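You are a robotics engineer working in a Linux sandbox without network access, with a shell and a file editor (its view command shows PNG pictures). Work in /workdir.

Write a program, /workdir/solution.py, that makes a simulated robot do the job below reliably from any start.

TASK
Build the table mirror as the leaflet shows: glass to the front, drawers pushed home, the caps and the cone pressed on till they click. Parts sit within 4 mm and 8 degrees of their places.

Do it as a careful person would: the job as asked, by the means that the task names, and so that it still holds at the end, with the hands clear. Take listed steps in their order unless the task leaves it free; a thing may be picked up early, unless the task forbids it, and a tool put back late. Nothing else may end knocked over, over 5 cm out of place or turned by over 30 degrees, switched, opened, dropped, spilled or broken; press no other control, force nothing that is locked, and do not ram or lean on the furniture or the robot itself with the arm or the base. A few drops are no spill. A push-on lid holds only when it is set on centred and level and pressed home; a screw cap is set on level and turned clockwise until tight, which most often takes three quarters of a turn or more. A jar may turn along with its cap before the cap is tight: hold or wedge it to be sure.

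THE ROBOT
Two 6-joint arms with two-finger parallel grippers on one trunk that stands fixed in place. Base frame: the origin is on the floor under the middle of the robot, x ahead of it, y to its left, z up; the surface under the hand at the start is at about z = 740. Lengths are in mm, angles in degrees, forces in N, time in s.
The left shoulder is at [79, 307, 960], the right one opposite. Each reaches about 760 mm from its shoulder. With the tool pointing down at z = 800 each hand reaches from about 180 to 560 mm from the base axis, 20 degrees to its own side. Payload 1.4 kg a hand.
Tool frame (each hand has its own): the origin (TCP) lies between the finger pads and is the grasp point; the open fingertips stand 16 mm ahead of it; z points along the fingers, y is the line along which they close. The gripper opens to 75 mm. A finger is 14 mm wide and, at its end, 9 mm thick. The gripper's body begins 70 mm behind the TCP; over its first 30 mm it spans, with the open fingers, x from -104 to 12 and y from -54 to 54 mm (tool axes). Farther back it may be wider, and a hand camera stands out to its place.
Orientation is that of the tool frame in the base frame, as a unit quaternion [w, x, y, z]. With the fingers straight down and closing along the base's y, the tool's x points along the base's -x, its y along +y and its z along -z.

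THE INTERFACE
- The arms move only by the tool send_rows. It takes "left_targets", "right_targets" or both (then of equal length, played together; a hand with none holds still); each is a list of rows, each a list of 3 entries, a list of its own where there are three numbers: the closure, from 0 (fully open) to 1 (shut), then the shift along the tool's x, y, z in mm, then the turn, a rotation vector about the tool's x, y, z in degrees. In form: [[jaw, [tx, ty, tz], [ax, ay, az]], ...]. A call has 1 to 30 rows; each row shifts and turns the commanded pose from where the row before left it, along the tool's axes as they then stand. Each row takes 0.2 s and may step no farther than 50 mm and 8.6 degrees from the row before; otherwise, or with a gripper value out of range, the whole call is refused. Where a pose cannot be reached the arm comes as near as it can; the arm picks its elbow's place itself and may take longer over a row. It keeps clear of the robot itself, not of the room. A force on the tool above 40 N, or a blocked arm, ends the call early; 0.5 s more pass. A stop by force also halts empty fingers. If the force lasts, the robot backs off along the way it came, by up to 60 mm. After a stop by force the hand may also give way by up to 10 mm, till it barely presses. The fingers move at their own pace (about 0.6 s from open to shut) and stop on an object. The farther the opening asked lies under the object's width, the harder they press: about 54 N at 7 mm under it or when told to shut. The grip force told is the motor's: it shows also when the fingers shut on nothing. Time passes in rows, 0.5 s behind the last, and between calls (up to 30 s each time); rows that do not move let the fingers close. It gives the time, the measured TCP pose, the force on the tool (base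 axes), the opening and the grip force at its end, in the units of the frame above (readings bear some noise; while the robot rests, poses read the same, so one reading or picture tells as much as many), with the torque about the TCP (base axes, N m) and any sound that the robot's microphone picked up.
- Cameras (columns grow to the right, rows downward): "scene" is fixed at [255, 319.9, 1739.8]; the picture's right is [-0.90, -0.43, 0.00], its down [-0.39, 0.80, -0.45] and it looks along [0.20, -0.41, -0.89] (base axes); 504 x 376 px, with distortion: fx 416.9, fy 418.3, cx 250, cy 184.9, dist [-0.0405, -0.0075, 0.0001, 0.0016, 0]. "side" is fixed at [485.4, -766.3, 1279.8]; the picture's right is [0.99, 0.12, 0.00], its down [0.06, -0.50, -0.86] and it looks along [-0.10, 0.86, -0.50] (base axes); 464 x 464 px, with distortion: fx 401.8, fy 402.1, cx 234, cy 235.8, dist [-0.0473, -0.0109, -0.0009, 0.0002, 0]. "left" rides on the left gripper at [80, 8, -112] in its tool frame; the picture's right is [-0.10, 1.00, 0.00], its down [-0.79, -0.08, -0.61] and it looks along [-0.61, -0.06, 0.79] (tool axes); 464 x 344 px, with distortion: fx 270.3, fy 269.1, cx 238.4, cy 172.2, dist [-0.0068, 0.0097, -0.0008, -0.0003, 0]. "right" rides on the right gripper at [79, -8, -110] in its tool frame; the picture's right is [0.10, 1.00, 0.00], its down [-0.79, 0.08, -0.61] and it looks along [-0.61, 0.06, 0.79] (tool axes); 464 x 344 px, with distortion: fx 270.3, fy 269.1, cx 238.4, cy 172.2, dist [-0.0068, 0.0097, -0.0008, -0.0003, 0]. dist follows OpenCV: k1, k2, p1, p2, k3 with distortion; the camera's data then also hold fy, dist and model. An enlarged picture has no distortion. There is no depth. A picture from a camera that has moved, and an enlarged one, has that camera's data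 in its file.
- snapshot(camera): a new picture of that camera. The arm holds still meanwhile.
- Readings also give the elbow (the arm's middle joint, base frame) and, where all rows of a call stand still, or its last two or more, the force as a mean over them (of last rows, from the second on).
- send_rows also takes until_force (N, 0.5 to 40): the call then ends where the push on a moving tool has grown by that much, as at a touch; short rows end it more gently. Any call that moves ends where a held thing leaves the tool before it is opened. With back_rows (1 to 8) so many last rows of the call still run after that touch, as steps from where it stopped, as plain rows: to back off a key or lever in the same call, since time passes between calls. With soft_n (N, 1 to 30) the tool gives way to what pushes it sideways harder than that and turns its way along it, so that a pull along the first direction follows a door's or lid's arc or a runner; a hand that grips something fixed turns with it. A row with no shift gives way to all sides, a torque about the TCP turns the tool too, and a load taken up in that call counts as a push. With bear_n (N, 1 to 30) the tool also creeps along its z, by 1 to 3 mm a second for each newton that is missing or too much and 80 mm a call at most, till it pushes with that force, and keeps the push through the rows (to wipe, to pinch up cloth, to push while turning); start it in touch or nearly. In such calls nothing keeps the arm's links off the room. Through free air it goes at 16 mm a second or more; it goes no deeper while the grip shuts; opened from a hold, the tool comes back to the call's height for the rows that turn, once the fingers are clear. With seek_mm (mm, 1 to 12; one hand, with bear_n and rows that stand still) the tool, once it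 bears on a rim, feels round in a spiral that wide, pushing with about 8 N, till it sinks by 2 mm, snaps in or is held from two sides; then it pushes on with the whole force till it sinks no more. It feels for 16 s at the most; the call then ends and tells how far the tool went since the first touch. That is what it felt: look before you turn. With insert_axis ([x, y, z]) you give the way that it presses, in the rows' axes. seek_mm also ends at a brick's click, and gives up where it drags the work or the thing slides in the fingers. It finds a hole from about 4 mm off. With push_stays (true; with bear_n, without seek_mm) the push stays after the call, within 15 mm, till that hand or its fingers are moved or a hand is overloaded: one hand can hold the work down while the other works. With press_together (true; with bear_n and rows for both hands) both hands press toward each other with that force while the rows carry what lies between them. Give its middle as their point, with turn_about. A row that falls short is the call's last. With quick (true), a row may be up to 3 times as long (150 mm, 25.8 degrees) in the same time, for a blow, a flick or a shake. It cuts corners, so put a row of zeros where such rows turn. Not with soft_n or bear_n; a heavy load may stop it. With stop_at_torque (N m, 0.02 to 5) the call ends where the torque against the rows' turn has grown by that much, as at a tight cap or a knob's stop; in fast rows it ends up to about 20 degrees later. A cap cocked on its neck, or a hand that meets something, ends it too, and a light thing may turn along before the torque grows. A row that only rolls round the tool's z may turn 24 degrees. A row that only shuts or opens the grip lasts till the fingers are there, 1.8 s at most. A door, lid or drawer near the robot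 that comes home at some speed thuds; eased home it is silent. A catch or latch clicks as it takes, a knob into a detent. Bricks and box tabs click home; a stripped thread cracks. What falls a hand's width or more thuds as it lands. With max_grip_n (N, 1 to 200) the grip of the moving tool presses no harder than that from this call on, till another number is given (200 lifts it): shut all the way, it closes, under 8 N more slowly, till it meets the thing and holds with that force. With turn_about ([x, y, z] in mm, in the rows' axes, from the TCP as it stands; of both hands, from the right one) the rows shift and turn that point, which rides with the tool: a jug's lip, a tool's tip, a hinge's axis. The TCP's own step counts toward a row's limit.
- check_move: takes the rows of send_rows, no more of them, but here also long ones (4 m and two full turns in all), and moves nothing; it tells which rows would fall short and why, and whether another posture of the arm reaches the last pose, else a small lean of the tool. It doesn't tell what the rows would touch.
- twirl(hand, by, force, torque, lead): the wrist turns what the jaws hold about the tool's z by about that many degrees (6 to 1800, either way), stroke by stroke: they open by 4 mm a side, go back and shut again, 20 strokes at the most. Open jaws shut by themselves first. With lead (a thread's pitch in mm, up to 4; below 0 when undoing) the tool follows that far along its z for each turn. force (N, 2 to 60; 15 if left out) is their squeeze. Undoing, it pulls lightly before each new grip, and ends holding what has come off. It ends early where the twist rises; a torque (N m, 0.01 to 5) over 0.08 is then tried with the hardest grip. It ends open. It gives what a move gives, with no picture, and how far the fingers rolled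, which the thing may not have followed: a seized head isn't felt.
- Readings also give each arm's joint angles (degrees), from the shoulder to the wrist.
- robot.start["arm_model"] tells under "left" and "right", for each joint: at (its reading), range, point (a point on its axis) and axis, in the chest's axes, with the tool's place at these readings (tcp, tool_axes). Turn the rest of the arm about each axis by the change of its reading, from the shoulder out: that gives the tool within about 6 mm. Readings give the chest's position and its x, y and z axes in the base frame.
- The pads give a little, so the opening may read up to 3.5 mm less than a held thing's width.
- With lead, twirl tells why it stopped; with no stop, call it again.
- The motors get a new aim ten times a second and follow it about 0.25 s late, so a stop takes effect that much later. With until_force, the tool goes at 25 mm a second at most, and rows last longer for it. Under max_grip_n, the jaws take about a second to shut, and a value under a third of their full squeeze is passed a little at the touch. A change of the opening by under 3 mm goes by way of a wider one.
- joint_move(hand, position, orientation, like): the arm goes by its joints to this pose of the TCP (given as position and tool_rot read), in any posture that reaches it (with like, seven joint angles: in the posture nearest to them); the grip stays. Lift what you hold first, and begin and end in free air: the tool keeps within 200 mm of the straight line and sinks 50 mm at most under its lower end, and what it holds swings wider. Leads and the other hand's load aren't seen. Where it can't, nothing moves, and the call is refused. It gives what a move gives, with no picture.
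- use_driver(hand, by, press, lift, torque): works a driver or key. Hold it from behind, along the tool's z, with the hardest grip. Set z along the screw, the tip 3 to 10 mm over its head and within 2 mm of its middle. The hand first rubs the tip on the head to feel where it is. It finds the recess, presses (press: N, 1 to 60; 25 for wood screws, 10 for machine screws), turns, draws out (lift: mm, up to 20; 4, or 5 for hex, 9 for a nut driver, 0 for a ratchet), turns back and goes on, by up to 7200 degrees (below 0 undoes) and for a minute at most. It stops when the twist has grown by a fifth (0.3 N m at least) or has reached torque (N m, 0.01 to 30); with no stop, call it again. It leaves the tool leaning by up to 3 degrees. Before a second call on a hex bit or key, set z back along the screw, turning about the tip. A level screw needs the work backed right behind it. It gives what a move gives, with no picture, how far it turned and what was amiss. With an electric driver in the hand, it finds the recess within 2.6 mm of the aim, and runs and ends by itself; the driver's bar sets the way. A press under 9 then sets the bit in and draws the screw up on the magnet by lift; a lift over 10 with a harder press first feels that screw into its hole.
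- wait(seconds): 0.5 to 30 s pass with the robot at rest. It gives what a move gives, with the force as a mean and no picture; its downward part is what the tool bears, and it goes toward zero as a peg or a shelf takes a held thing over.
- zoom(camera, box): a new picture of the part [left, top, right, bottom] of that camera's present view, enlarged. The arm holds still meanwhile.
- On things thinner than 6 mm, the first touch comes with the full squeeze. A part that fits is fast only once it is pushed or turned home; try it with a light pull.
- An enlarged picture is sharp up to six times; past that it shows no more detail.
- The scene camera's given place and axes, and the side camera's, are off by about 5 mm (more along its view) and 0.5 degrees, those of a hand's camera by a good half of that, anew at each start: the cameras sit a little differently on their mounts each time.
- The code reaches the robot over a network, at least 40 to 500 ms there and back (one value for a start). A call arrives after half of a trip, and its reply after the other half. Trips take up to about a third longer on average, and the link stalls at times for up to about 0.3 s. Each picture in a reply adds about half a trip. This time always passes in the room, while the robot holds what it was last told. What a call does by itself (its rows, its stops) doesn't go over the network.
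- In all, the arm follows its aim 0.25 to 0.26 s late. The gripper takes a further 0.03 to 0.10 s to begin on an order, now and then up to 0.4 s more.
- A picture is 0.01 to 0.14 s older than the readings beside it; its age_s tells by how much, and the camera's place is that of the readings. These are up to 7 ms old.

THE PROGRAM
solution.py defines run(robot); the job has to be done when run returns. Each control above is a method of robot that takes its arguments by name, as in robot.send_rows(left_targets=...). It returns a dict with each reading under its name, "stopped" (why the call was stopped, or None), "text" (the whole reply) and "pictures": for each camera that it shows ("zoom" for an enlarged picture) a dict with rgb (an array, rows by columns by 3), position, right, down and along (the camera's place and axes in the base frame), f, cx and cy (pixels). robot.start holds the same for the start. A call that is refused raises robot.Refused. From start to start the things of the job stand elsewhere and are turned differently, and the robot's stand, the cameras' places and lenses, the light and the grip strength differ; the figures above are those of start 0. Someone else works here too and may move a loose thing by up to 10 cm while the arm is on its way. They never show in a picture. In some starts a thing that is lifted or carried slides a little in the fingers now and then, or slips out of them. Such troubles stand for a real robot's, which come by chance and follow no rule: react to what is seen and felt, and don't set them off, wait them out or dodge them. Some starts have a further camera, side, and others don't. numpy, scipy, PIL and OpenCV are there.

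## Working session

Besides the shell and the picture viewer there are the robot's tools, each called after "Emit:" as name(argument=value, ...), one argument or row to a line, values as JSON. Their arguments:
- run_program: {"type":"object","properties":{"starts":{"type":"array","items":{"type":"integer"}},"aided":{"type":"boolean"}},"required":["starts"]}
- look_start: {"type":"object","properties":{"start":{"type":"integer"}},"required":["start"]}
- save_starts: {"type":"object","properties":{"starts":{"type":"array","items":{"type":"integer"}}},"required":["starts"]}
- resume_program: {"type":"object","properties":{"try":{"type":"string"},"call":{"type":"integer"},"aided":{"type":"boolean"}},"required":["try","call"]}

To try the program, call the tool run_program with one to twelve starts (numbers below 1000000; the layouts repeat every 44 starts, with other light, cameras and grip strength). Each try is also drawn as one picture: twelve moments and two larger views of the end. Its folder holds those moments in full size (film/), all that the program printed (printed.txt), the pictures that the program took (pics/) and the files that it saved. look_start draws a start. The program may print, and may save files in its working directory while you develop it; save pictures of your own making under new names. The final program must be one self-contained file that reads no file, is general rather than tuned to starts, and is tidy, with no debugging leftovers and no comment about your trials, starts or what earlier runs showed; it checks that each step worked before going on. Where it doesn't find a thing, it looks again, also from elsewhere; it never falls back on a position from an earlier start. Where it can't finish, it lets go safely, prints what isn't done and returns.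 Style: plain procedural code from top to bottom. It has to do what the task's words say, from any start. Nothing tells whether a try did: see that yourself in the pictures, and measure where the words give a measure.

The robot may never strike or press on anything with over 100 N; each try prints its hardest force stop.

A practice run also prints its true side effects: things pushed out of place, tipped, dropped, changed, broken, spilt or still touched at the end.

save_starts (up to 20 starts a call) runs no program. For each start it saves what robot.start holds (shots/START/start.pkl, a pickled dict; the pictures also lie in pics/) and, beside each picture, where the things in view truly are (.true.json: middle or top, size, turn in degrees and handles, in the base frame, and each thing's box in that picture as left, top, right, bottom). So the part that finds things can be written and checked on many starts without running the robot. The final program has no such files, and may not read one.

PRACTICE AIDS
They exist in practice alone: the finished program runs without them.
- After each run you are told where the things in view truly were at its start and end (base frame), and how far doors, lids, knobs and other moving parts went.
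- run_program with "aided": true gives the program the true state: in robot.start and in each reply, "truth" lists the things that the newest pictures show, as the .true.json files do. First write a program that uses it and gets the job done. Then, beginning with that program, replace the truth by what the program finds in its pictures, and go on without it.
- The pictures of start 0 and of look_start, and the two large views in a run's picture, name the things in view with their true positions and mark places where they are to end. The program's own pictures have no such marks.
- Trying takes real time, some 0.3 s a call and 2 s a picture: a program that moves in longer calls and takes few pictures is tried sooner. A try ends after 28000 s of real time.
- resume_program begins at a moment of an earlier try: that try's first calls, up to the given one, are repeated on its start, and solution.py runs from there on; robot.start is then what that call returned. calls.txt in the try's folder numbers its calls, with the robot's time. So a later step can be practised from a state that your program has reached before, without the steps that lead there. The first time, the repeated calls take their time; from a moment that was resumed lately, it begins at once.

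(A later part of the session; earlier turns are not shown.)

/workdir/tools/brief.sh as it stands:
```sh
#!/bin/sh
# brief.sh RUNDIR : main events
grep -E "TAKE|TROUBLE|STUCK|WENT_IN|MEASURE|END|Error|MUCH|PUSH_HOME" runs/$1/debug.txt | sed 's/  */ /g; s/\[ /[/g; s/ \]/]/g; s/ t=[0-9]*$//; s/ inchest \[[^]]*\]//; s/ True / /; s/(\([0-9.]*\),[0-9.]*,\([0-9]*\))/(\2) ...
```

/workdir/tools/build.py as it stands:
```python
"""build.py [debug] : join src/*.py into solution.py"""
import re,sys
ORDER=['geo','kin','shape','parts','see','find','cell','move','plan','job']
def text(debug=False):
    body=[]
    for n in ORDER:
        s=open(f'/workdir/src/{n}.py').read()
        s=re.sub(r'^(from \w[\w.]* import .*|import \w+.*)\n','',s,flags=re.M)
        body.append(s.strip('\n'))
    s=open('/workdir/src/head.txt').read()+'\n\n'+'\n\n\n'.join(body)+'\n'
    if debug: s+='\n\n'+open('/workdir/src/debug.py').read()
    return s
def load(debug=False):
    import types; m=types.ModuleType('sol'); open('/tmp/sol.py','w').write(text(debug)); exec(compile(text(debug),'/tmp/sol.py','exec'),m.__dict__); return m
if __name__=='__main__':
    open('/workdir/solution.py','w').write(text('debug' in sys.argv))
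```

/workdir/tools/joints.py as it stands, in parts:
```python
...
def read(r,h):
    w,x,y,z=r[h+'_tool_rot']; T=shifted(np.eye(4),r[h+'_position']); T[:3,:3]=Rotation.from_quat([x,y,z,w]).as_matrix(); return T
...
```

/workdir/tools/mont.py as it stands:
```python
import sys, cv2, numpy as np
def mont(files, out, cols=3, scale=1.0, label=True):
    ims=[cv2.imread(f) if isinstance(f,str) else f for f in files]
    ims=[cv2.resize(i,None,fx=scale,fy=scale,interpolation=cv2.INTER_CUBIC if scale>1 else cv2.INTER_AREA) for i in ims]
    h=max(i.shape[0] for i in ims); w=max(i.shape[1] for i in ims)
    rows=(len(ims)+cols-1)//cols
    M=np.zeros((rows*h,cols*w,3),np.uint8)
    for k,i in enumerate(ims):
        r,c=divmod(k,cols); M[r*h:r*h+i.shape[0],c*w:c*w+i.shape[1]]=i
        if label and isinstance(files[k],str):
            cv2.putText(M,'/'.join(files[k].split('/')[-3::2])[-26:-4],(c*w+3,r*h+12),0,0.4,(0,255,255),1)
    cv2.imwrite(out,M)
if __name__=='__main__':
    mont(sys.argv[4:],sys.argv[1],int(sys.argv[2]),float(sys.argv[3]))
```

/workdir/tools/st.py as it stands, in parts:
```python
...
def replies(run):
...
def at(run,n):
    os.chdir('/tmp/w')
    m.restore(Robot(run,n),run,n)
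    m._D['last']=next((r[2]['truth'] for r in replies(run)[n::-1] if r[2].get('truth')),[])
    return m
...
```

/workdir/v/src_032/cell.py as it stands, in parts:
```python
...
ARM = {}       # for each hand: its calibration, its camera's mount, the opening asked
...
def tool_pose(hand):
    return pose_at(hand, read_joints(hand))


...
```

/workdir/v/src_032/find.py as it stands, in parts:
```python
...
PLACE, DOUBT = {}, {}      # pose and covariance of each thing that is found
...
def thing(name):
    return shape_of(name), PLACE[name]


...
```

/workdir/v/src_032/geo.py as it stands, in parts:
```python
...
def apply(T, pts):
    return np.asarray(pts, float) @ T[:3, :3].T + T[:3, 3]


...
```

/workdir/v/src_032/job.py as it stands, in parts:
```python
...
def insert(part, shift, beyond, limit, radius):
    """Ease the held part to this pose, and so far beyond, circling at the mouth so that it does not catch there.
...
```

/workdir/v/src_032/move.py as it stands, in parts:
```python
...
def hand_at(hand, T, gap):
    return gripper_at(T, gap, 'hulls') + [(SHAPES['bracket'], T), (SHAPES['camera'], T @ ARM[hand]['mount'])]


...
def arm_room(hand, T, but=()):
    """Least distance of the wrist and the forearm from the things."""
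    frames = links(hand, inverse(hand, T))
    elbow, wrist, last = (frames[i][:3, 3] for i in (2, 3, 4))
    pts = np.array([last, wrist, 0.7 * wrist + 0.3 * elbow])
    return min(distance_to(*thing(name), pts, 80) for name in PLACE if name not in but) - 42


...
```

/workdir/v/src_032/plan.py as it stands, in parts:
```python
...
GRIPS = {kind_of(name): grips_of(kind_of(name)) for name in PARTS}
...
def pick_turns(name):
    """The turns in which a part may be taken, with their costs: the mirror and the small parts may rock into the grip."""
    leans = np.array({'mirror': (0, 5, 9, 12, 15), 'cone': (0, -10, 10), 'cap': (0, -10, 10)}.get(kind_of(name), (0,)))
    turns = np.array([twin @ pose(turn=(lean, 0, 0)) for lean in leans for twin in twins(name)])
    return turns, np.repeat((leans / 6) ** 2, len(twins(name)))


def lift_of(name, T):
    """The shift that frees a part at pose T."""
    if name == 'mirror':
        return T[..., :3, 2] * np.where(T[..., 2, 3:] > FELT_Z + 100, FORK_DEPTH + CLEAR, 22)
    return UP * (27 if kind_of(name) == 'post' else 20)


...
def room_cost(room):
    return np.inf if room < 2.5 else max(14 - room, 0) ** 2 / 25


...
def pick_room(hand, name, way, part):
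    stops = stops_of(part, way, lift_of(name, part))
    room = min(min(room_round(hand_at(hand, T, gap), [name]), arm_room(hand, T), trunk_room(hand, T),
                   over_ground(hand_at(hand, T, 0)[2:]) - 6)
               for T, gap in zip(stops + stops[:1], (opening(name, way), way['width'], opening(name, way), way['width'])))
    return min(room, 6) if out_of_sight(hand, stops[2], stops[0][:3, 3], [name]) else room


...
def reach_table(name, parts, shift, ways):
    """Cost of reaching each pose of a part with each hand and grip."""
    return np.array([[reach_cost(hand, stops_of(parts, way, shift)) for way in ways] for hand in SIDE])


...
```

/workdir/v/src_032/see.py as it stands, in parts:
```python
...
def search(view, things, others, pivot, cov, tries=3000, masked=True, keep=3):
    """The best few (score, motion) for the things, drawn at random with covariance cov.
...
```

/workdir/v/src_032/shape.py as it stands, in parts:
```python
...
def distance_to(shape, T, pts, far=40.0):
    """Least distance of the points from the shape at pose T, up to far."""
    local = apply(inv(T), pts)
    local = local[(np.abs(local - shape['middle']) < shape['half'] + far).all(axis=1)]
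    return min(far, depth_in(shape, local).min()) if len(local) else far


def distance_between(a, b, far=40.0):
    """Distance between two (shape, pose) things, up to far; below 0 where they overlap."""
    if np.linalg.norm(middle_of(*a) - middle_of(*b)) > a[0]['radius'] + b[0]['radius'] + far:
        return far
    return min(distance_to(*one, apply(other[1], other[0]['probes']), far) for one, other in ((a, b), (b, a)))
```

```bash
cd /workdir && ls runs/032_start89/dbg | tail -22 | tr '\n' ' '; ls runs/032_start94/dbg | tail -22| tr '\n' ' '; grep SEEK runs/032_start89/debug.txt runs/032_start94/debug.txt runs/032_start90/debug.txt| grep -E "post|mirror" | sed 's/.*\(start[0-9]*\).*\(\[[0-9]*\] SEEK [a-z]* [0-9]\).*) /\1 \2 /' | tail -22 | cut -c1-200; python3 - <<'EOF'
import sys,glob; sys.path.insert(0,'tools')
from mont import mont
import cv2
def up(f,s): return cv2.resize(cv2.imread(f),None,fx=s,fy=s,interpolation=cv2.INTER_CUBIC)
mont([up('runs/032_start89/dbg/0330s.jpg',1.3),up('runs/032_start94/dbg/0355s.jpg',1.3),cv2.imread('runs/032_start89/dbg/0337e.jpg'),cv2.imread('runs/032_start94/dbg/0361e.jpg')],'v/a.png',2)
EOF
```

```text
0303.jpg 0309.jpg 0313.jpg 0315.jpg 0330s.jpg 0333.jpg 0337.jpg 0337e.jpg 0345s.jpg 0348.jpg 0352.jpg 0352e.jpg 0360s.jpg 0363.jpg 0367.jpg 0367e.jpg 0375s.jpg 0378.jpg 0381.jpg 0381e.jpg 0389s.jpg 0395s.jpg 0329.jpg 0335.jpg 0339.jpg 0341.jpg 0355s.jpg 0358.jpg 0361.jpg 0361e.jpg 0370s.jpg 0373.jpg 0376.jpg 0376e.jpg 0385s.jpg 0388.jpg 0394.jpg 0394e.jpg 0404s.jpg 0407.jpg 0410.jpg 0410e.jpg 0419s.jpg 0425s.jpg start89 [360] SEEK post 1 at [531.9 131.9 800.3] up [-0.3 -0.1  1. ] t17 true [([384.0, -87.0, 805.0], 0), ([491.0, 114.0, 853.0], 0)]
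start89 [367] SEEK post 1 NONE
start89 [375] SEEK post 1 at [532.2 131.9 800.3] up [-0.3 -0.1  1. ] t18 true [([384.0, -87.0, 805.0], 0), ([491.0, 114.0, 853.0], 0)]
start89 [381] SEEK post 1 NONE
start89 [389] SEEK post 1 at [532.2 132.1 800.3] up [-0.3 -0.1  1. ] t17 true [([384.0, -87.0, 805.0], 0), ([491.0, 114.0, 853.0], 0)]
start94 [11] SEEK mirror 1 at [ 522.3 -174.7  811.6] up [ 0. -0.  1.] t1 true [([520.0, -172.0, 812.0], 0)]
start94 [11] SEEK post 1 at [ 431.1 -208.7  805.6] up [0. 0. 1.] t2 true [([433.0, -126.0, 805.0], 0), ([428.0, -206.0, 805.0], 0)]
start94 [11] SEEK post 2 at [ 435.5 -129.1  805.7] up [0. 0. 1.] t1 true [([433.0, -126.0, 805.0], 0), ([428.0, -206.0, 805.0], 0)]
start94 [355] SEEK post 2 at [ 239.6 -240.8  746.3] up [-0.   1.  -0.1] t94 true [([425.0, -117.0, 823.0], 0), ([428.0, -206.0, 805.0], 0)]
start94 [361] SEEK post 2 NONE
start94 [370] SEEK post 2 at [ 239.6 -240.1  746.3] up [-0.   1.  -0.1] t94 true [([425.0, -117.0, 823.0], 0), ([428.0, -206.0, 805.0], 0)]
start94 [376] SEEK post 2 NONE
start94 [385] SEEK post 2 at [ 239.6 -241.   746.3] up [-0.   1.  -0.1] t94 true [([425.0, -117.0, 823.0], 0), ([428.0, -206.0, 805.0], 0)]
start94 [394] SEEK post 2 NONE
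start94 [404] SEEK post 2 at [ 239.6 -241.2  746.3] up [-0.   1.  -0.1] t94 true [([425.0, -117.0, 823.0], 0), ([428.0, -206.0, 805.0], 0)]
start94 [410] SEEK post 2 NONE
start94 [419] SEEK post 2 at [ 239.6 -240.8  746.3] up [-0.   1.  -0.1] t94 true [([425.0, -117.0, 823.0], 0), ([428.0, -206.0, 805.0], 0)]
start90 [11] SEEK mirror 1 at [ 570.1 -204.9  811.8] up [-0.  0.  1.] t1 true [([568.0, -196.0, 812.0], 0)]
start90 [11] SEEK post 1 at [ 481.8 -159.8  804.6] up [-0.  0.  1.] t0 true [([480.0, -151.0, 805.0], 0), ([475.0, -231.0, 805.0], 0)]
start90 [11] SEEK post 2 at [ 477.  -239.6  804.4] up [-0. -0.  1.] t1 true [([480.0, -151.0, 805.0], 0), ([475.0, -231.0, 805.0], 0)]
start90 [381] SEEK mirror 1 at [ 489.4 -198.7  808.8] up [-0.  -0.1  1. ] t4 true [([484.0, -191.0, 821.0], 5)]
start90 [387] SEEK mirror 2 at [ 490.4 -199.2  814.1] up [ 0.  -0.1  1. ] t4 true [([484.0, -191.0, 821.0], 5)]
```

View /workdir/v/a.png

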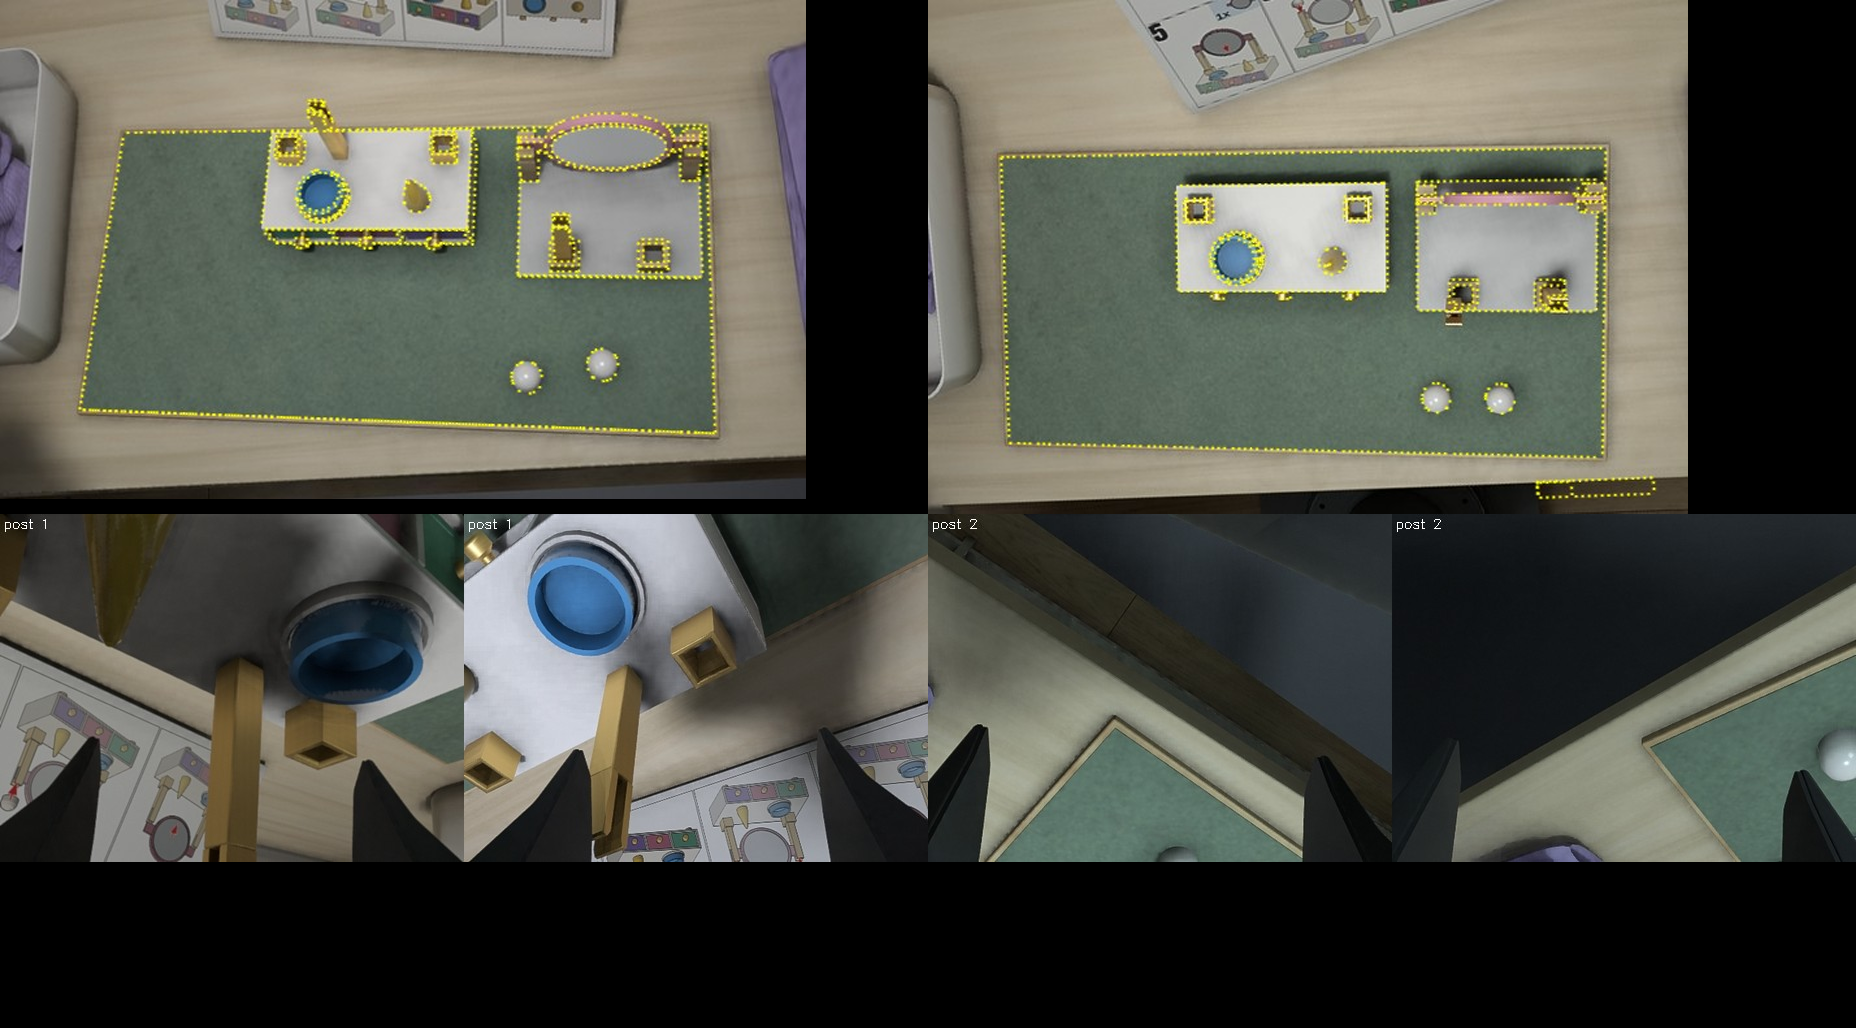

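```bash
cd /workdir && awk '/TAKE cone/{f=1} f{print} /TROUBLE the cone/{exit}' runs/032_start104/debug.txt | grep -E "TAKE|STUCK|ACROSS|held|lag|chest moved" | sed 's/  */ /g; s/\[ /[/g; s/ \]/]/g' | cut -c1-200 | head -40; echo; sh tools/brief.sh 032_start88 | grep -E "green|TROUBLE"; sh tools/brief.sh 032_start94 | grep -E "dish|TROUBLE" | head -20
```

```text
[264] TAKE cone right pitch -5 w 23.8 cost 8.5 t=421
[277] chest moved [1.2 0.4 0. 0. 0. -0.1] est [404.9 14.5 785.] y-89.3 t0.0 true [403.0, 15.0, 785.0] y-89.0 t0
[278] chest moved [-0.8 -0.1 0. 0. 0. 0.2] est [404.1 14.4 785.] y-89.1 t0.0 true [403.0, 15.0, 785.0] y-89.0 t0
[278] held cone slid [0. 0. 0. 0. 0. 0.] inchest [50.3 -22.2 113.9] r[-0.1 -0.4 59.8] err [-1.4 4.6 -0.5] ttilt 9
[280] chest moved [0.9 0.1 0. 0. 0. -0.2] est [405. 14.5 785.] y-89.3 t0.0 true [403.0, 15.0, 785.0] y-89.0 t0
[282] chest moved [-0.1 -0.4 0. 0. 0. 0.1] est [404.9 14.1 785.] y-89.1 t0.0 true [403.0, 15.0, 785.0] y-89.0 t0
[282] held cone slid MUCH [6.9 0.3 0.8 -0.2 -15. -0.1] inchest [48.4 -24.1 75.3] r[7.9 -13.6 60.1] err [-6.3 -2.8 -0.9] ttilt 9
[283] ACROSS l 0.75(0.79,0.92,404) 0.44(0.57,0.66,46) held cone by [-0.1 -0.2 2.7 0.3 -0.1 0.] inchest [48.3 -24.3 78.] r[8.2 -13.8 60.1] err [-6.5 -3.2 1.7] ttilt 9
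[285] chest moved [0.3 0.3 0. 0. 0. -0.1] est [405.1 14.4 785.] y-89.3 t0.0 true [403.0, 15.0, 785.0] y-89.0 t0
[287] chest moved [-0.3 -0.5 0. 0. 0. 0.1] est [404.8 13.9 785.] y-89.2 t0.0 true [403.0, 15.0, 785.0] y-89.0 t0
[287] held cone slid [0.5 -0.1 0.7 -0.1 -0.4 -0.1] inchest [49. -22.9 63.5] r[0.5 -0.2 60.] err [-6.7 -3.4 3.1] ttilt 17
[288] ACROSS l 0.73(0.78,0.91,378) 0.38(0.44,0.78,47) held cone by [0.2 0.9 -1.3 -0.7 -0.1 0.] inchest [49.1 -22. 62.2] r[-0.2 0.1 60.] err [-6.6 -2.1 1.8] ttilt 17
[289] lag [2.1 0.8 -8.6]
[289] STUCK cone []
[291] chest moved [0.3 0.4 0. 0. 0. -0.1] est [405.1 14.4 785.] y-89.3 t0.0 true [403.0, 15.0, 785.0] y-89.0 t0
[293] chest moved [-0.6 0.2 -0. 0. 0. 0.3] est [404.5 14.5 785.] y-89.0 t0.0 true [403.0, 15.0, 785.0] y-89.0 t0
[293] held cone slid [0.6 -0.2 0.6 -0.1 -0.4 -0.1] inchest [50.2 -21.9 66.6] r[0.2 0.2 60.] err [-6.4 -2.9 1.2] ttilt 18
[294] ACROSS l 0.73(0.77,0.91,387) 0.39(0.48,0.73,49) held cone by [0.1 0.4 -1.4 -0.8 -0.1 0.] inchest [50.3 -21.4 65.2] r[-0.6 0.4 60.] err [-6.3 -2.1 -0.2] ttilt 18
[296] chest moved [0.5 -0. -0. 0. 0. -0.3] est [405.1 14.5 785.] y-89.3 t0.0 true [403.0, 15.0, 785.0] y-89.0 t0
[298] chest moved [-0.5 0.3 0. 0. 0. 0.2] est [404.6 14.8 785.] y-89.0 t0.0 true [403.0, 15.0, 785.0] y-89.0 t0
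[298] held cone slid [0.4 -0.1 0.2 -0.2 -0.3 -0.1] inchest [50.9 -21.5 66.2] r[0.3 -0.3 60.2] err [-6.9 -2.7 -0.2] ttilt 17
[299] ACROSS l 0.74(0.78,0.93,389) 0.42(0.51,0.73,50) held cone by [0.1 0. -0.4 -0.7 -0.1 -0.] inchest [50.9 -21.4 65.8] r[-0.4 -0. 60.2] err [-6.8 -2.3 -0.6] ttilt 17
[300] lag [-0.1 0.3 -4.8]
[301] lag [0.3 0.3 -8.1]
[302] lag [0.5 0.4 -9.7]
[303] lag [0.6 0.4 -11.3]
[304] lag [0.8 0.5 -13.2]
[304] STUCK cone []
[306] chest moved [0.5 -0.1 0. 0. 0. -0.2] est [405. 14.7 785.] y-89.3 t0.0 true [403.0, 15.0, 785.0] y-89.0 t0
[308] chest moved [-0.4 -0.1 -0. 0. 0. 0.1] est [404.6 14.6 785.] y-89.1 t0.0 true [403.0, 15.0, 785.0] y-89.0 t0
[308] held cone slid [0.2 -0. 0.2 -0.2 -0.6 -0.1] inchest [48.4 -21.5 68.3] r[0.6 -0.3 59.8] err [-6.3 -2.9 -1.1] ttilt 17
[309] ACROSS l 0.74(0.78,0.93,401) 0.37(0.46,0.72,48) held cone by [0.1 -0.1 -0.4 -0.7 -0.1 -0.] inchest [48.5 -21.5 67.9] r[-0.1 -0. 59.8] err [-6.3 -2.7 -1.5] ttilt 17
[311] chest moved [0.3 0. -0. 0. 0. -0.2] est [405. 14.6 785.] y-89.3 t0.0 true [403.0, 15.0, 785.0] y-89.0 t0
[313] chest moved [-0.2 -0.1 0. 0. 0. 0.2] est [404.8 14.5 785.] y-89.1 t0.0 true [403.0, 15.0, 785.0] y-89.0 t0
[313] held cone slid [0.2 0. 0. -0.2 -0.8 -0.1] inchest [49.4 -23. 67.4] r[0.6 -0.7 59.8] err [-6.4 -2.5 -1.] ttilt 17
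[314] ACROSS l 0.75(0.79,0.91,402) 0.38(0.48,0.70,49) held cone by [0. -0.3 -0.1 -0.7 -0.1 -0.] inchest [49.4 -23.2 67.2] r[-0.1 -0.4 59.8] err [-6.5 -2.5 -1.2] ttilt 17
[315] lag [-1.2 -0.5 -4.3]
[316] lag [-0.8 -0.5 -7.5]
[317] lag [-0.4 -0.4 -9.]
[318] lag [-0.3 -0.5 -10.8]

[125] TAKE green left pitch 30 w 58 cost 0.0
[152] WENT_IN green []
[157] MEASURE green 0.77(534) off [0.4 -48.8 0.1] r[7. 0. -0.1] err [0.1 0.1 1.2] ttilt 6
[157] PUSH_HOME green
[169] MEASURE green 0.59(61) off [0.4 1.5 -0.] r[0. -0. 0.3] err [-0.4 0.3 0.1] ttilt 0
[289] TROUBLE the post 1 has left the fingers
[482] MEASURE green 0.66(30) off [0.2 2.2 0.] r[0. -0. 0.2] err [-0.6 1. 0.1] ttilt 0
[485] MEASURE green 0.67(59) off [1. 2.2 0.1] r[-0.1 -0. 0.8] err [0.2 1. 0.2] ttilt 0
[488] MEASURE green 0.67(45) off [-0. 2.2 0.] r[-0. 0. -0.] err [-0.8 0.8 0.1] ttilt 0
[488] TROUBLE not well seated: green
[498] PUSH_HOME green
[510] MEASURE green 0.60(61) off [0.3 1.5 -0.] r[0. -0. 0.2] err [-0.5 0.3 0.1] ttilt 0
[513] MEASURE green 0.49(36) off [0.2 0.7 -0.] r[0. -0. 0.2] err [-0.6 -0.5 0.1] ttilt 0
[233] TAKE dish left pitch 12 w 44.2 cost 0.0
[237] dish moved MUCH [0.4 0.8 -0.4 -1.9 -12. -0.] r[-1.5 5.2 94.6] err [-0.5 -0.6 -0.1] ttilt 20
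[240] dish moved MUCH [2.4 -0.4 -0.2 -0.3 -0.4 -0.] r[-1.4 4.7 94.6] err [-0.3 1.9 -0.3] ttilt 20
[240] TROUBLE the dish lies too far out for this grip
[248] TAKE dish left pitch 12 w 44.2 cost 0.0
[251] dish moved MUCH [-0.2 -2.7 0.2 -0.2 -0.1 -0.] r[-1.5 4.5 94.6] err [4.2 -0.5 -0.1] ttilt 20
[260] held dish slid MUCH [4.9 0.6 -0.8 -0.1 -10. 0.] r[8.2 -8. 89.4] err [-1.5 0.7 0.8] ttilt 20
[269] held dish slid MUCH [5.7 -0.3 -5.3 -0.3 -5. -0.1] r[4.1 -3.4 90.] err [-0.9 -2.2 1.9] ttilt 13
[281] WENT_IN dish []
[286] MEASURE dish 0.34(277) off [-1.6 -7.2 -3.4] r[-2.5 -0.7 90.] err [6.8 12.4 -8.1] ttilt 0
[290] MEASURE dish 0.20(234) NONE
[293] MEASURE dish 0.37(230) off [-2.2 -4.6 -2.1] r[1.2 1.4 90.] err [6.3 14.9 -6.8] ttilt 0
[296] MEASURE dish 0.16(224) NONE
[296] TROUBLE not well seated: dish
[304] TAKE dish left pitch 12 w 44.2 cost 3.3
[307] dish moved MUCH [-14.1 5.8 7.6 -2.6 0.5 0.] r[-1.2 -0.4 90.] err [1.8 0.3 0.9] ttilt 0
[330] WENT_IN dish []
[335] MEASURE dish 0.69(373) off [0.1 0.8 -0.1] r[0.1 -0.1 90.] err [-0.1 0.6 0.1] ttilt 0
[345] TROUBLE the post 2 has left the fingers
[361] TROUBLE the post 2 is not where it seemed to be
```

```bash
cd /workdir && awk '/TAKE cone/{f=1} f{print} /APPROACH/{if(f)exit}' runs/032_start104/debug.txt | sed 's/  */ /g; s/\[ /[/g; s/ \]/]/g' | cut -c1-220; ls runs/032_start104/dbg | awk '$0>"0264" && $0<"0290"' | tr '\n' ' '; python3 tools/mont.py v/a.png 2 1 runs/032_start104/dbg/0270.jpg runs/032_start104/dbg/0282.jpg runs/032_start104/dbg/0287.jpg runs/032_start104/dbg/0288.jpg
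```

```text
[264] TAKE cone right pitch -5 w 23.8 cost 8.5 t=421
[265] r 21 d[-219. -146.1 -90.5] p[235.1 -253.1 816.] F[0.2 0.7 0.3] gap 43.7 
[267] LOOK r cone found fix [2.3 -1.7 0.7] m 508/629 0.84(0.90,0.90,36)
[267] cone moved [-0.2 0.7 0.1 0.1 0.2 -0.] inchest [262.9 -185.1 0.] r[-0. 0.5 89.2] err [0.6 -0.2 -0.4] ttilt 0
[268] r 6 d[-10.6 1.9 -42.] {'until_force': 18} p[224.3 -252.3 773.1] F[0.8 0.4 0.5] gap 43.7 
[269] LOOK r cone found fix [-0.7 -0.8 -0.4] m 256/326
[269] cone moved [-0.2 -0.1 0. -0. 0. -0.] inchest [263. -185.3 0.] r[-0. 0.5 89.2] err [0.7 -0.4 -0.4] ttilt 0
[270] r 2 d[-0.7 1.6 -5.6] p[223.7 -251.5 769.5] F[1.5 -4.4 11.2] gap 43.1 
[271] r 1 d[-0.1 0.8 -2.] p[223.9 -251.2 769.] F[2.1 -6.6 20.6] gap 43.4 
[272] r 1 d[-0.3 0.6 -1.5] p[221.9 -250.9 768.1] F[3.2 -6.9 26.4] gap 43.3 
[273] r 1 d[0. 0. 0.] {'max_grip_n': 40} p[227.8 -247.1 766.1] F[4.4 -3.1 20.] gap 23.0 
[274] r 4 d[-3.4 -3.4 21.5] p[219.8 -251.3 784.6] F[1.9 -0.1 -1.5] gap 23.0 
[274] APPROACH t=435
0264.jpg 0267.jpg 0269.jpg 0277.jpg 0278.jpg 0280.jpg 0282.jpg 0283.jpg 0285.jpg 0287.jpg 0288.jpg [ WARN:0@0.007] global loadsave.cpp:275 findDecoder imread_('runs/032_start104/dbg/0270.jpg'): can't open/read file: check file path/integrity
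Traceback (most recent call last):
  File "/workdir/tools/mont.py", line 14, in <module>
    mont(sys.argv[4:],sys.argv[1],int(sys.argv[2]),float(sys.argv[3]))
    ~~~~^^^^^^^^^^^^^^^^^^^^^^^^^^^^^^^^^^^^^^^^^^^^^^^^^^^^^^^^^^^^^^
  File "/workdir/tools/mont.py", line 4, in mont
    ims=[cv2.resize(i,None,fx=scale,fy=scale,interpolation=cv2.INTER_CUBIC if scale>1 else cv2.INTER_AREA) for i in ims]
         ~~~~~~~~~~^^^^^^^^^^^^^^^^^^^^^^^^^^^^^^^^^^^^^^^^^^^^^^^^^^^^^^^^^^^^^^^^^^^^^^^^^^^^^^^^^^^^^^^
cv2.error: OpenCV(4.12.0) /io/opencv/modules/imgproc/src/resize.cpp:4208: error: (-215:Assertion failed) !ssize.empty() in function 'resize'
```

View /workdir/v/a.png

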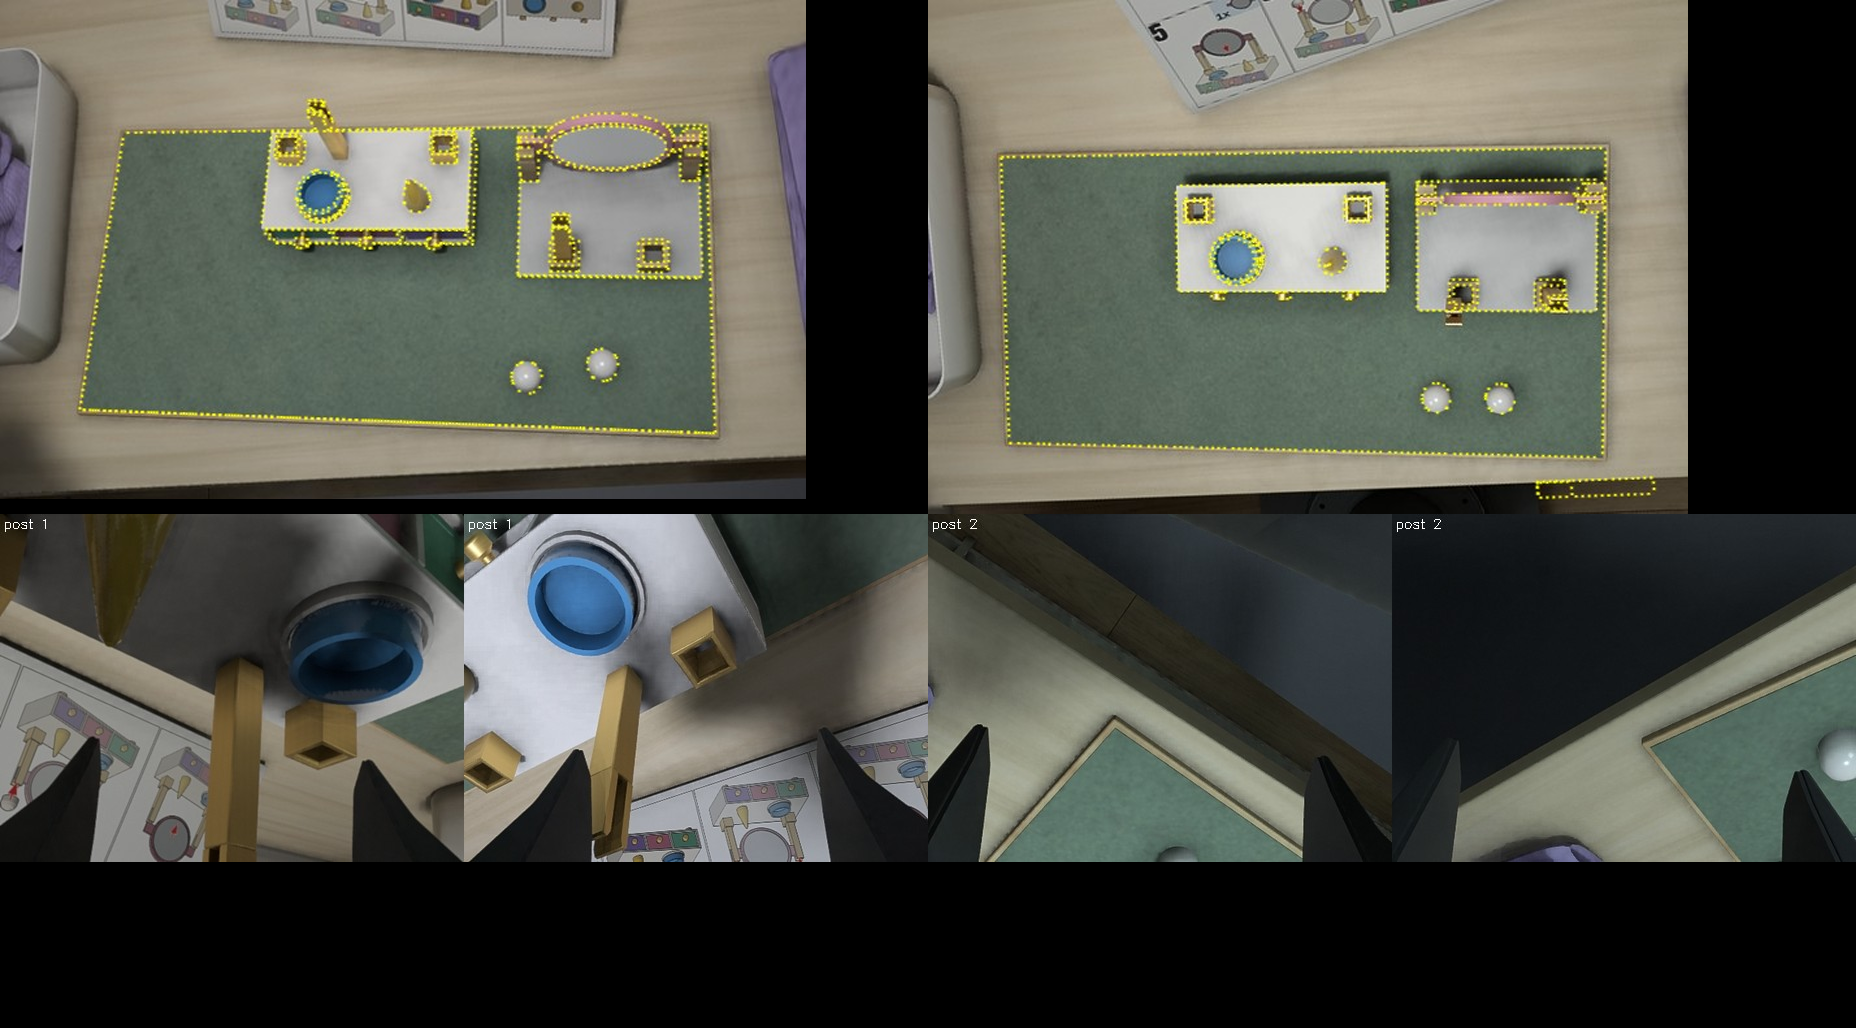

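```bash
cd /workdir && cat > /tmp/a.py <<'EOF'
import sys; sys.path.insert(0,'/workdir/tools')
from st import *
np.set_printoptions(precision=2,suppress=True)
R=replies('032_start104')
for n in range(268,275):
    r=R[n][2]
    if 'right_force' in r: print(n,r['right_force'],r['right_moment'],r['right_finger_gap'], r['text'][:150].replace('\n',' '))
m=at('032_start104',271)
T=m.tool_pose('right'); print(T)
for k,p in enumerate(m.hand_at('right',T,43)):
    print(k,{n:round(float(m.distance_between(p,m.thing(n))),1) for n in m.PLACE if m.distance_between(p,m.thing(n))<25}, 'trunk',m.distance_to(*m.TRUNK,m.apply(p[1],p[0]['probes'])))
print(m.ARM['right']['mount'], m.PLACE['post 1'][:3,3], m.PLACE['post 2'][:3,3], m.arm_room('right',T))
EOF
OMP_NUM_THREADS=1 timeout 300 python3 /tmp/a.py;  python3 tools/mont.py v/a.png 2 1 runs/032_start104/dbg/0269.jpg runs/032_start104/dbg/0282.jpg runs/032_start104/dbg/0287.jpg runs/032_start104/dbg/0288.jpg
```

```text
268 [0.8, 0.4, 0.5] [-0.01, -0.01, 0.02] 43.7 clock: 458.7 left_position: [151.7, 364.4, 997.6] left_tool_rot: [0.002, -0.303, 0.953, 0.004] left_force: [-0.3, 0.1, 0.1] left_moment: [0.0, -0.03, 
270 [1.5, -4.4, 11.2] [0.06, -0.34, -0.07] 43.1 clock: 460.0 left_position: [151.7, 364.3, 997.6] left_tool_rot: [0.002, -0.303, 0.953, 0.004] left_force: [-0.2, -0.1, -0.2] left_moment: [0.03, 0.01
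271 [2.1, -6.6, 20.6] [0.11, -0.66, -0.15] 43.4 clock: 460.8 left_position: [151.7, 364.3, 997.6] left_tool_rot: [0.002, -0.303, 0.953, 0.004] left_force: [0.3, 0.6, -0.5] left_moment: [0.02, 0.0, -
272 [3.2, -6.9, 26.4] [0.14, -0.85, -0.25] 43.3 clock: 461.6 left_position: [151.7, 364.3, 997.6] left_tool_rot: [0.002, -0.303, 0.953, 0.004] left_force: [-0.5, 0.0, 0.5] left_moment: [0.03, 0.03, 
273 [4.4, -3.1, 20.0] [-0.03, -0.29, -0.08] 23.0 clock: 463.5 left_position: [151.7, 364.3, 997.6] left_tool_rot: [0.002, -0.303, 0.953, 0.004] left_force: [-0.4, -0.7, 0.2] left_mean force: [-0.14, 
274 [1.9, -0.1, -1.5] [0.0, -0.04, 0.01] 23.0 clock: 464.9 left_position: [151.7, 364.3, 997.6] left_tool_rot: [0.002, -0.303, 0.953, 0.004] left_force: [0.6, 0.3, -0.2] left_moment: [0.03, 0.01, 
[[  -0.48    0.85   -0.2   225.65]
 [   0.87    0.49   -0.01 -250.58]
 [   0.09   -0.18   -0.98  769.21]
 [   0.      0.      0.      1.  ]]
0 {'board': 0.7, 'stand': 23.6, 'post 2': 21.5, 'cone': 9.8} trunk 40.0
1 {'board': 9.8, 'cone': 8.7} trunk 34.24858023319587
2 {'post 2': 8.2} trunk 29.036551654181267
3 {} trunk 37.0966119189477
4 {} trunk 25.722346831340246
[[   0.1    -0.79   -0.61   79.92]
 [   0.99    0.08    0.06   -5.34]
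 [   0.     -0.61    0.79 -108.32]
 [   0.      0.      0.      1.  ]] [ 324.12 -159.16  753.11] [ 322.04 -237.04  752.46] 26.42991120528154
```

View /workdir/v/a.png

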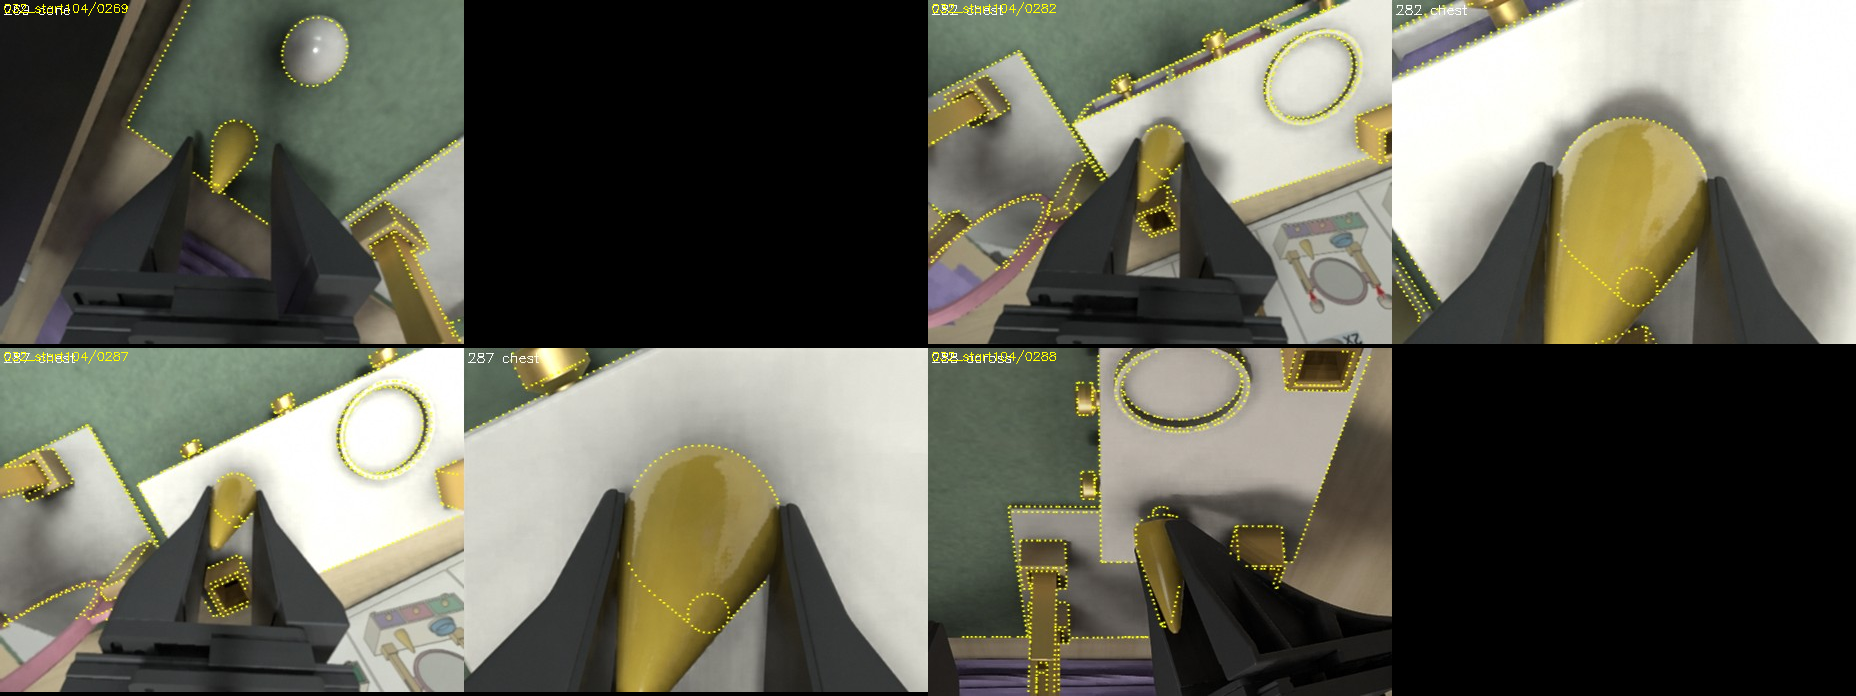

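```bash
cd /workdir && cat > /tmp/a.py <<'EOF'
import sys; sys.path.insert(0,'/workdir/tools')
from st import *
np.set_printoptions(precision=1,suppress=True,linewidth=200)
for run,n in (('032_start104',264),('032_start60',260),('032_start148',None)):
    if n is None:
        import re
        n=int(re.search(r'\[(\d+)\] TAKE cone',open(f'/workdir/runs/{run}/debug.txt').read())[1])
    m=at(run,n)
    name='cone'; ways=m.GRIPS['cone']; turns,tc=m.pick_turns(name); starts=m.PLACE[name]@turns
    tab=m.reach_table(name,starts,m.lift_of(name,starts),ways)[1]
    out=[]
    for w in range(len(ways)):
        for i in range(len(turns)):
            if np.isfinite(tab[w,i]):
                r=m.pick_room('right',name,ways[w],starts[i]); out.append((tab[w,i]+tc[i]+ways[w]['cost']+m.room_cost(r),ways[w]['pitch'],i%24*15,i//24,round(r,1),round(tab[w,i],1)))
    out.sort(); print(run,[tuple(round(float(x),1) for x in o) for o in out[:4]],'\n  no lean',[tuple(round(float(x),1) for x in o) for o in out if o[3]==0][:4])
EOF
OMP_NUM_THREADS=1 timeout 300 python3 /tmp/a.py
```

```text
032_start104 [(8.2, -5.0, 300.0, 1.0, 4.6, 1.2), (inf, -12.0, 0.0, 0.0, -14.9, 0.0), (inf, -12.0, 0.0, 1.0, -15.1, 0.0), (inf, -12.0, 0.0, 2.0, -16.0, 0.0)] 
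  no lean [(inf, -12.0, 0.0, 0.0, -14.9, 0.0), (inf, -12.0, 15.0, 0.0, -14.8, 0.0), (inf, -12.0, 30.0, 0.0, -15.3, 0.0), (inf, -12.0, 45.0, 0.0, -3.9, 1.0)]
032_start60 [(7.0, -5.0, 300.0, 1.0, 5.8, 0.8), (9.6, 3.0, 270.0, 1.0, 3.5, 2.1), (9.7, 12.0, 270.0, 1.0, 3.2, 2.3), (9.9, -5.0, 285.0, 1.0, 3.4, 1.9)] 
  no lean [(inf, -12.0, 0.0, 0.0, -15.9, 0.0), (inf, -12.0, 15.0, 0.0, -15.9, 0.0), (inf, -12.0, 30.0, 0.0, -16.0, 0.0), (inf, -12.0, 45.0, 0.0, -2.8, 0.7)]
032_start148 [(8.5, -5.0, 300.0, 1.0, 4.3, 1.3), (9.0, -12.0, 300.0, 1.0, 2.8, 0.2), (inf, -12.0, 0.0, 0.0, -16.0, 0.0), (inf, -12.0, 0.0, 1.0, -15.8, 0.0)] 
  no lean [(inf, -12.0, 0.0, 0.0, -16.0, 0.0), (inf, -12.0, 15.0, 0.0, -15.9, 0.0), (inf, -12.0, 30.0, 0.0, -15.5, 0.0), (inf, -12.0, 45.0, 0.0, -3.0, 1.1)]
```

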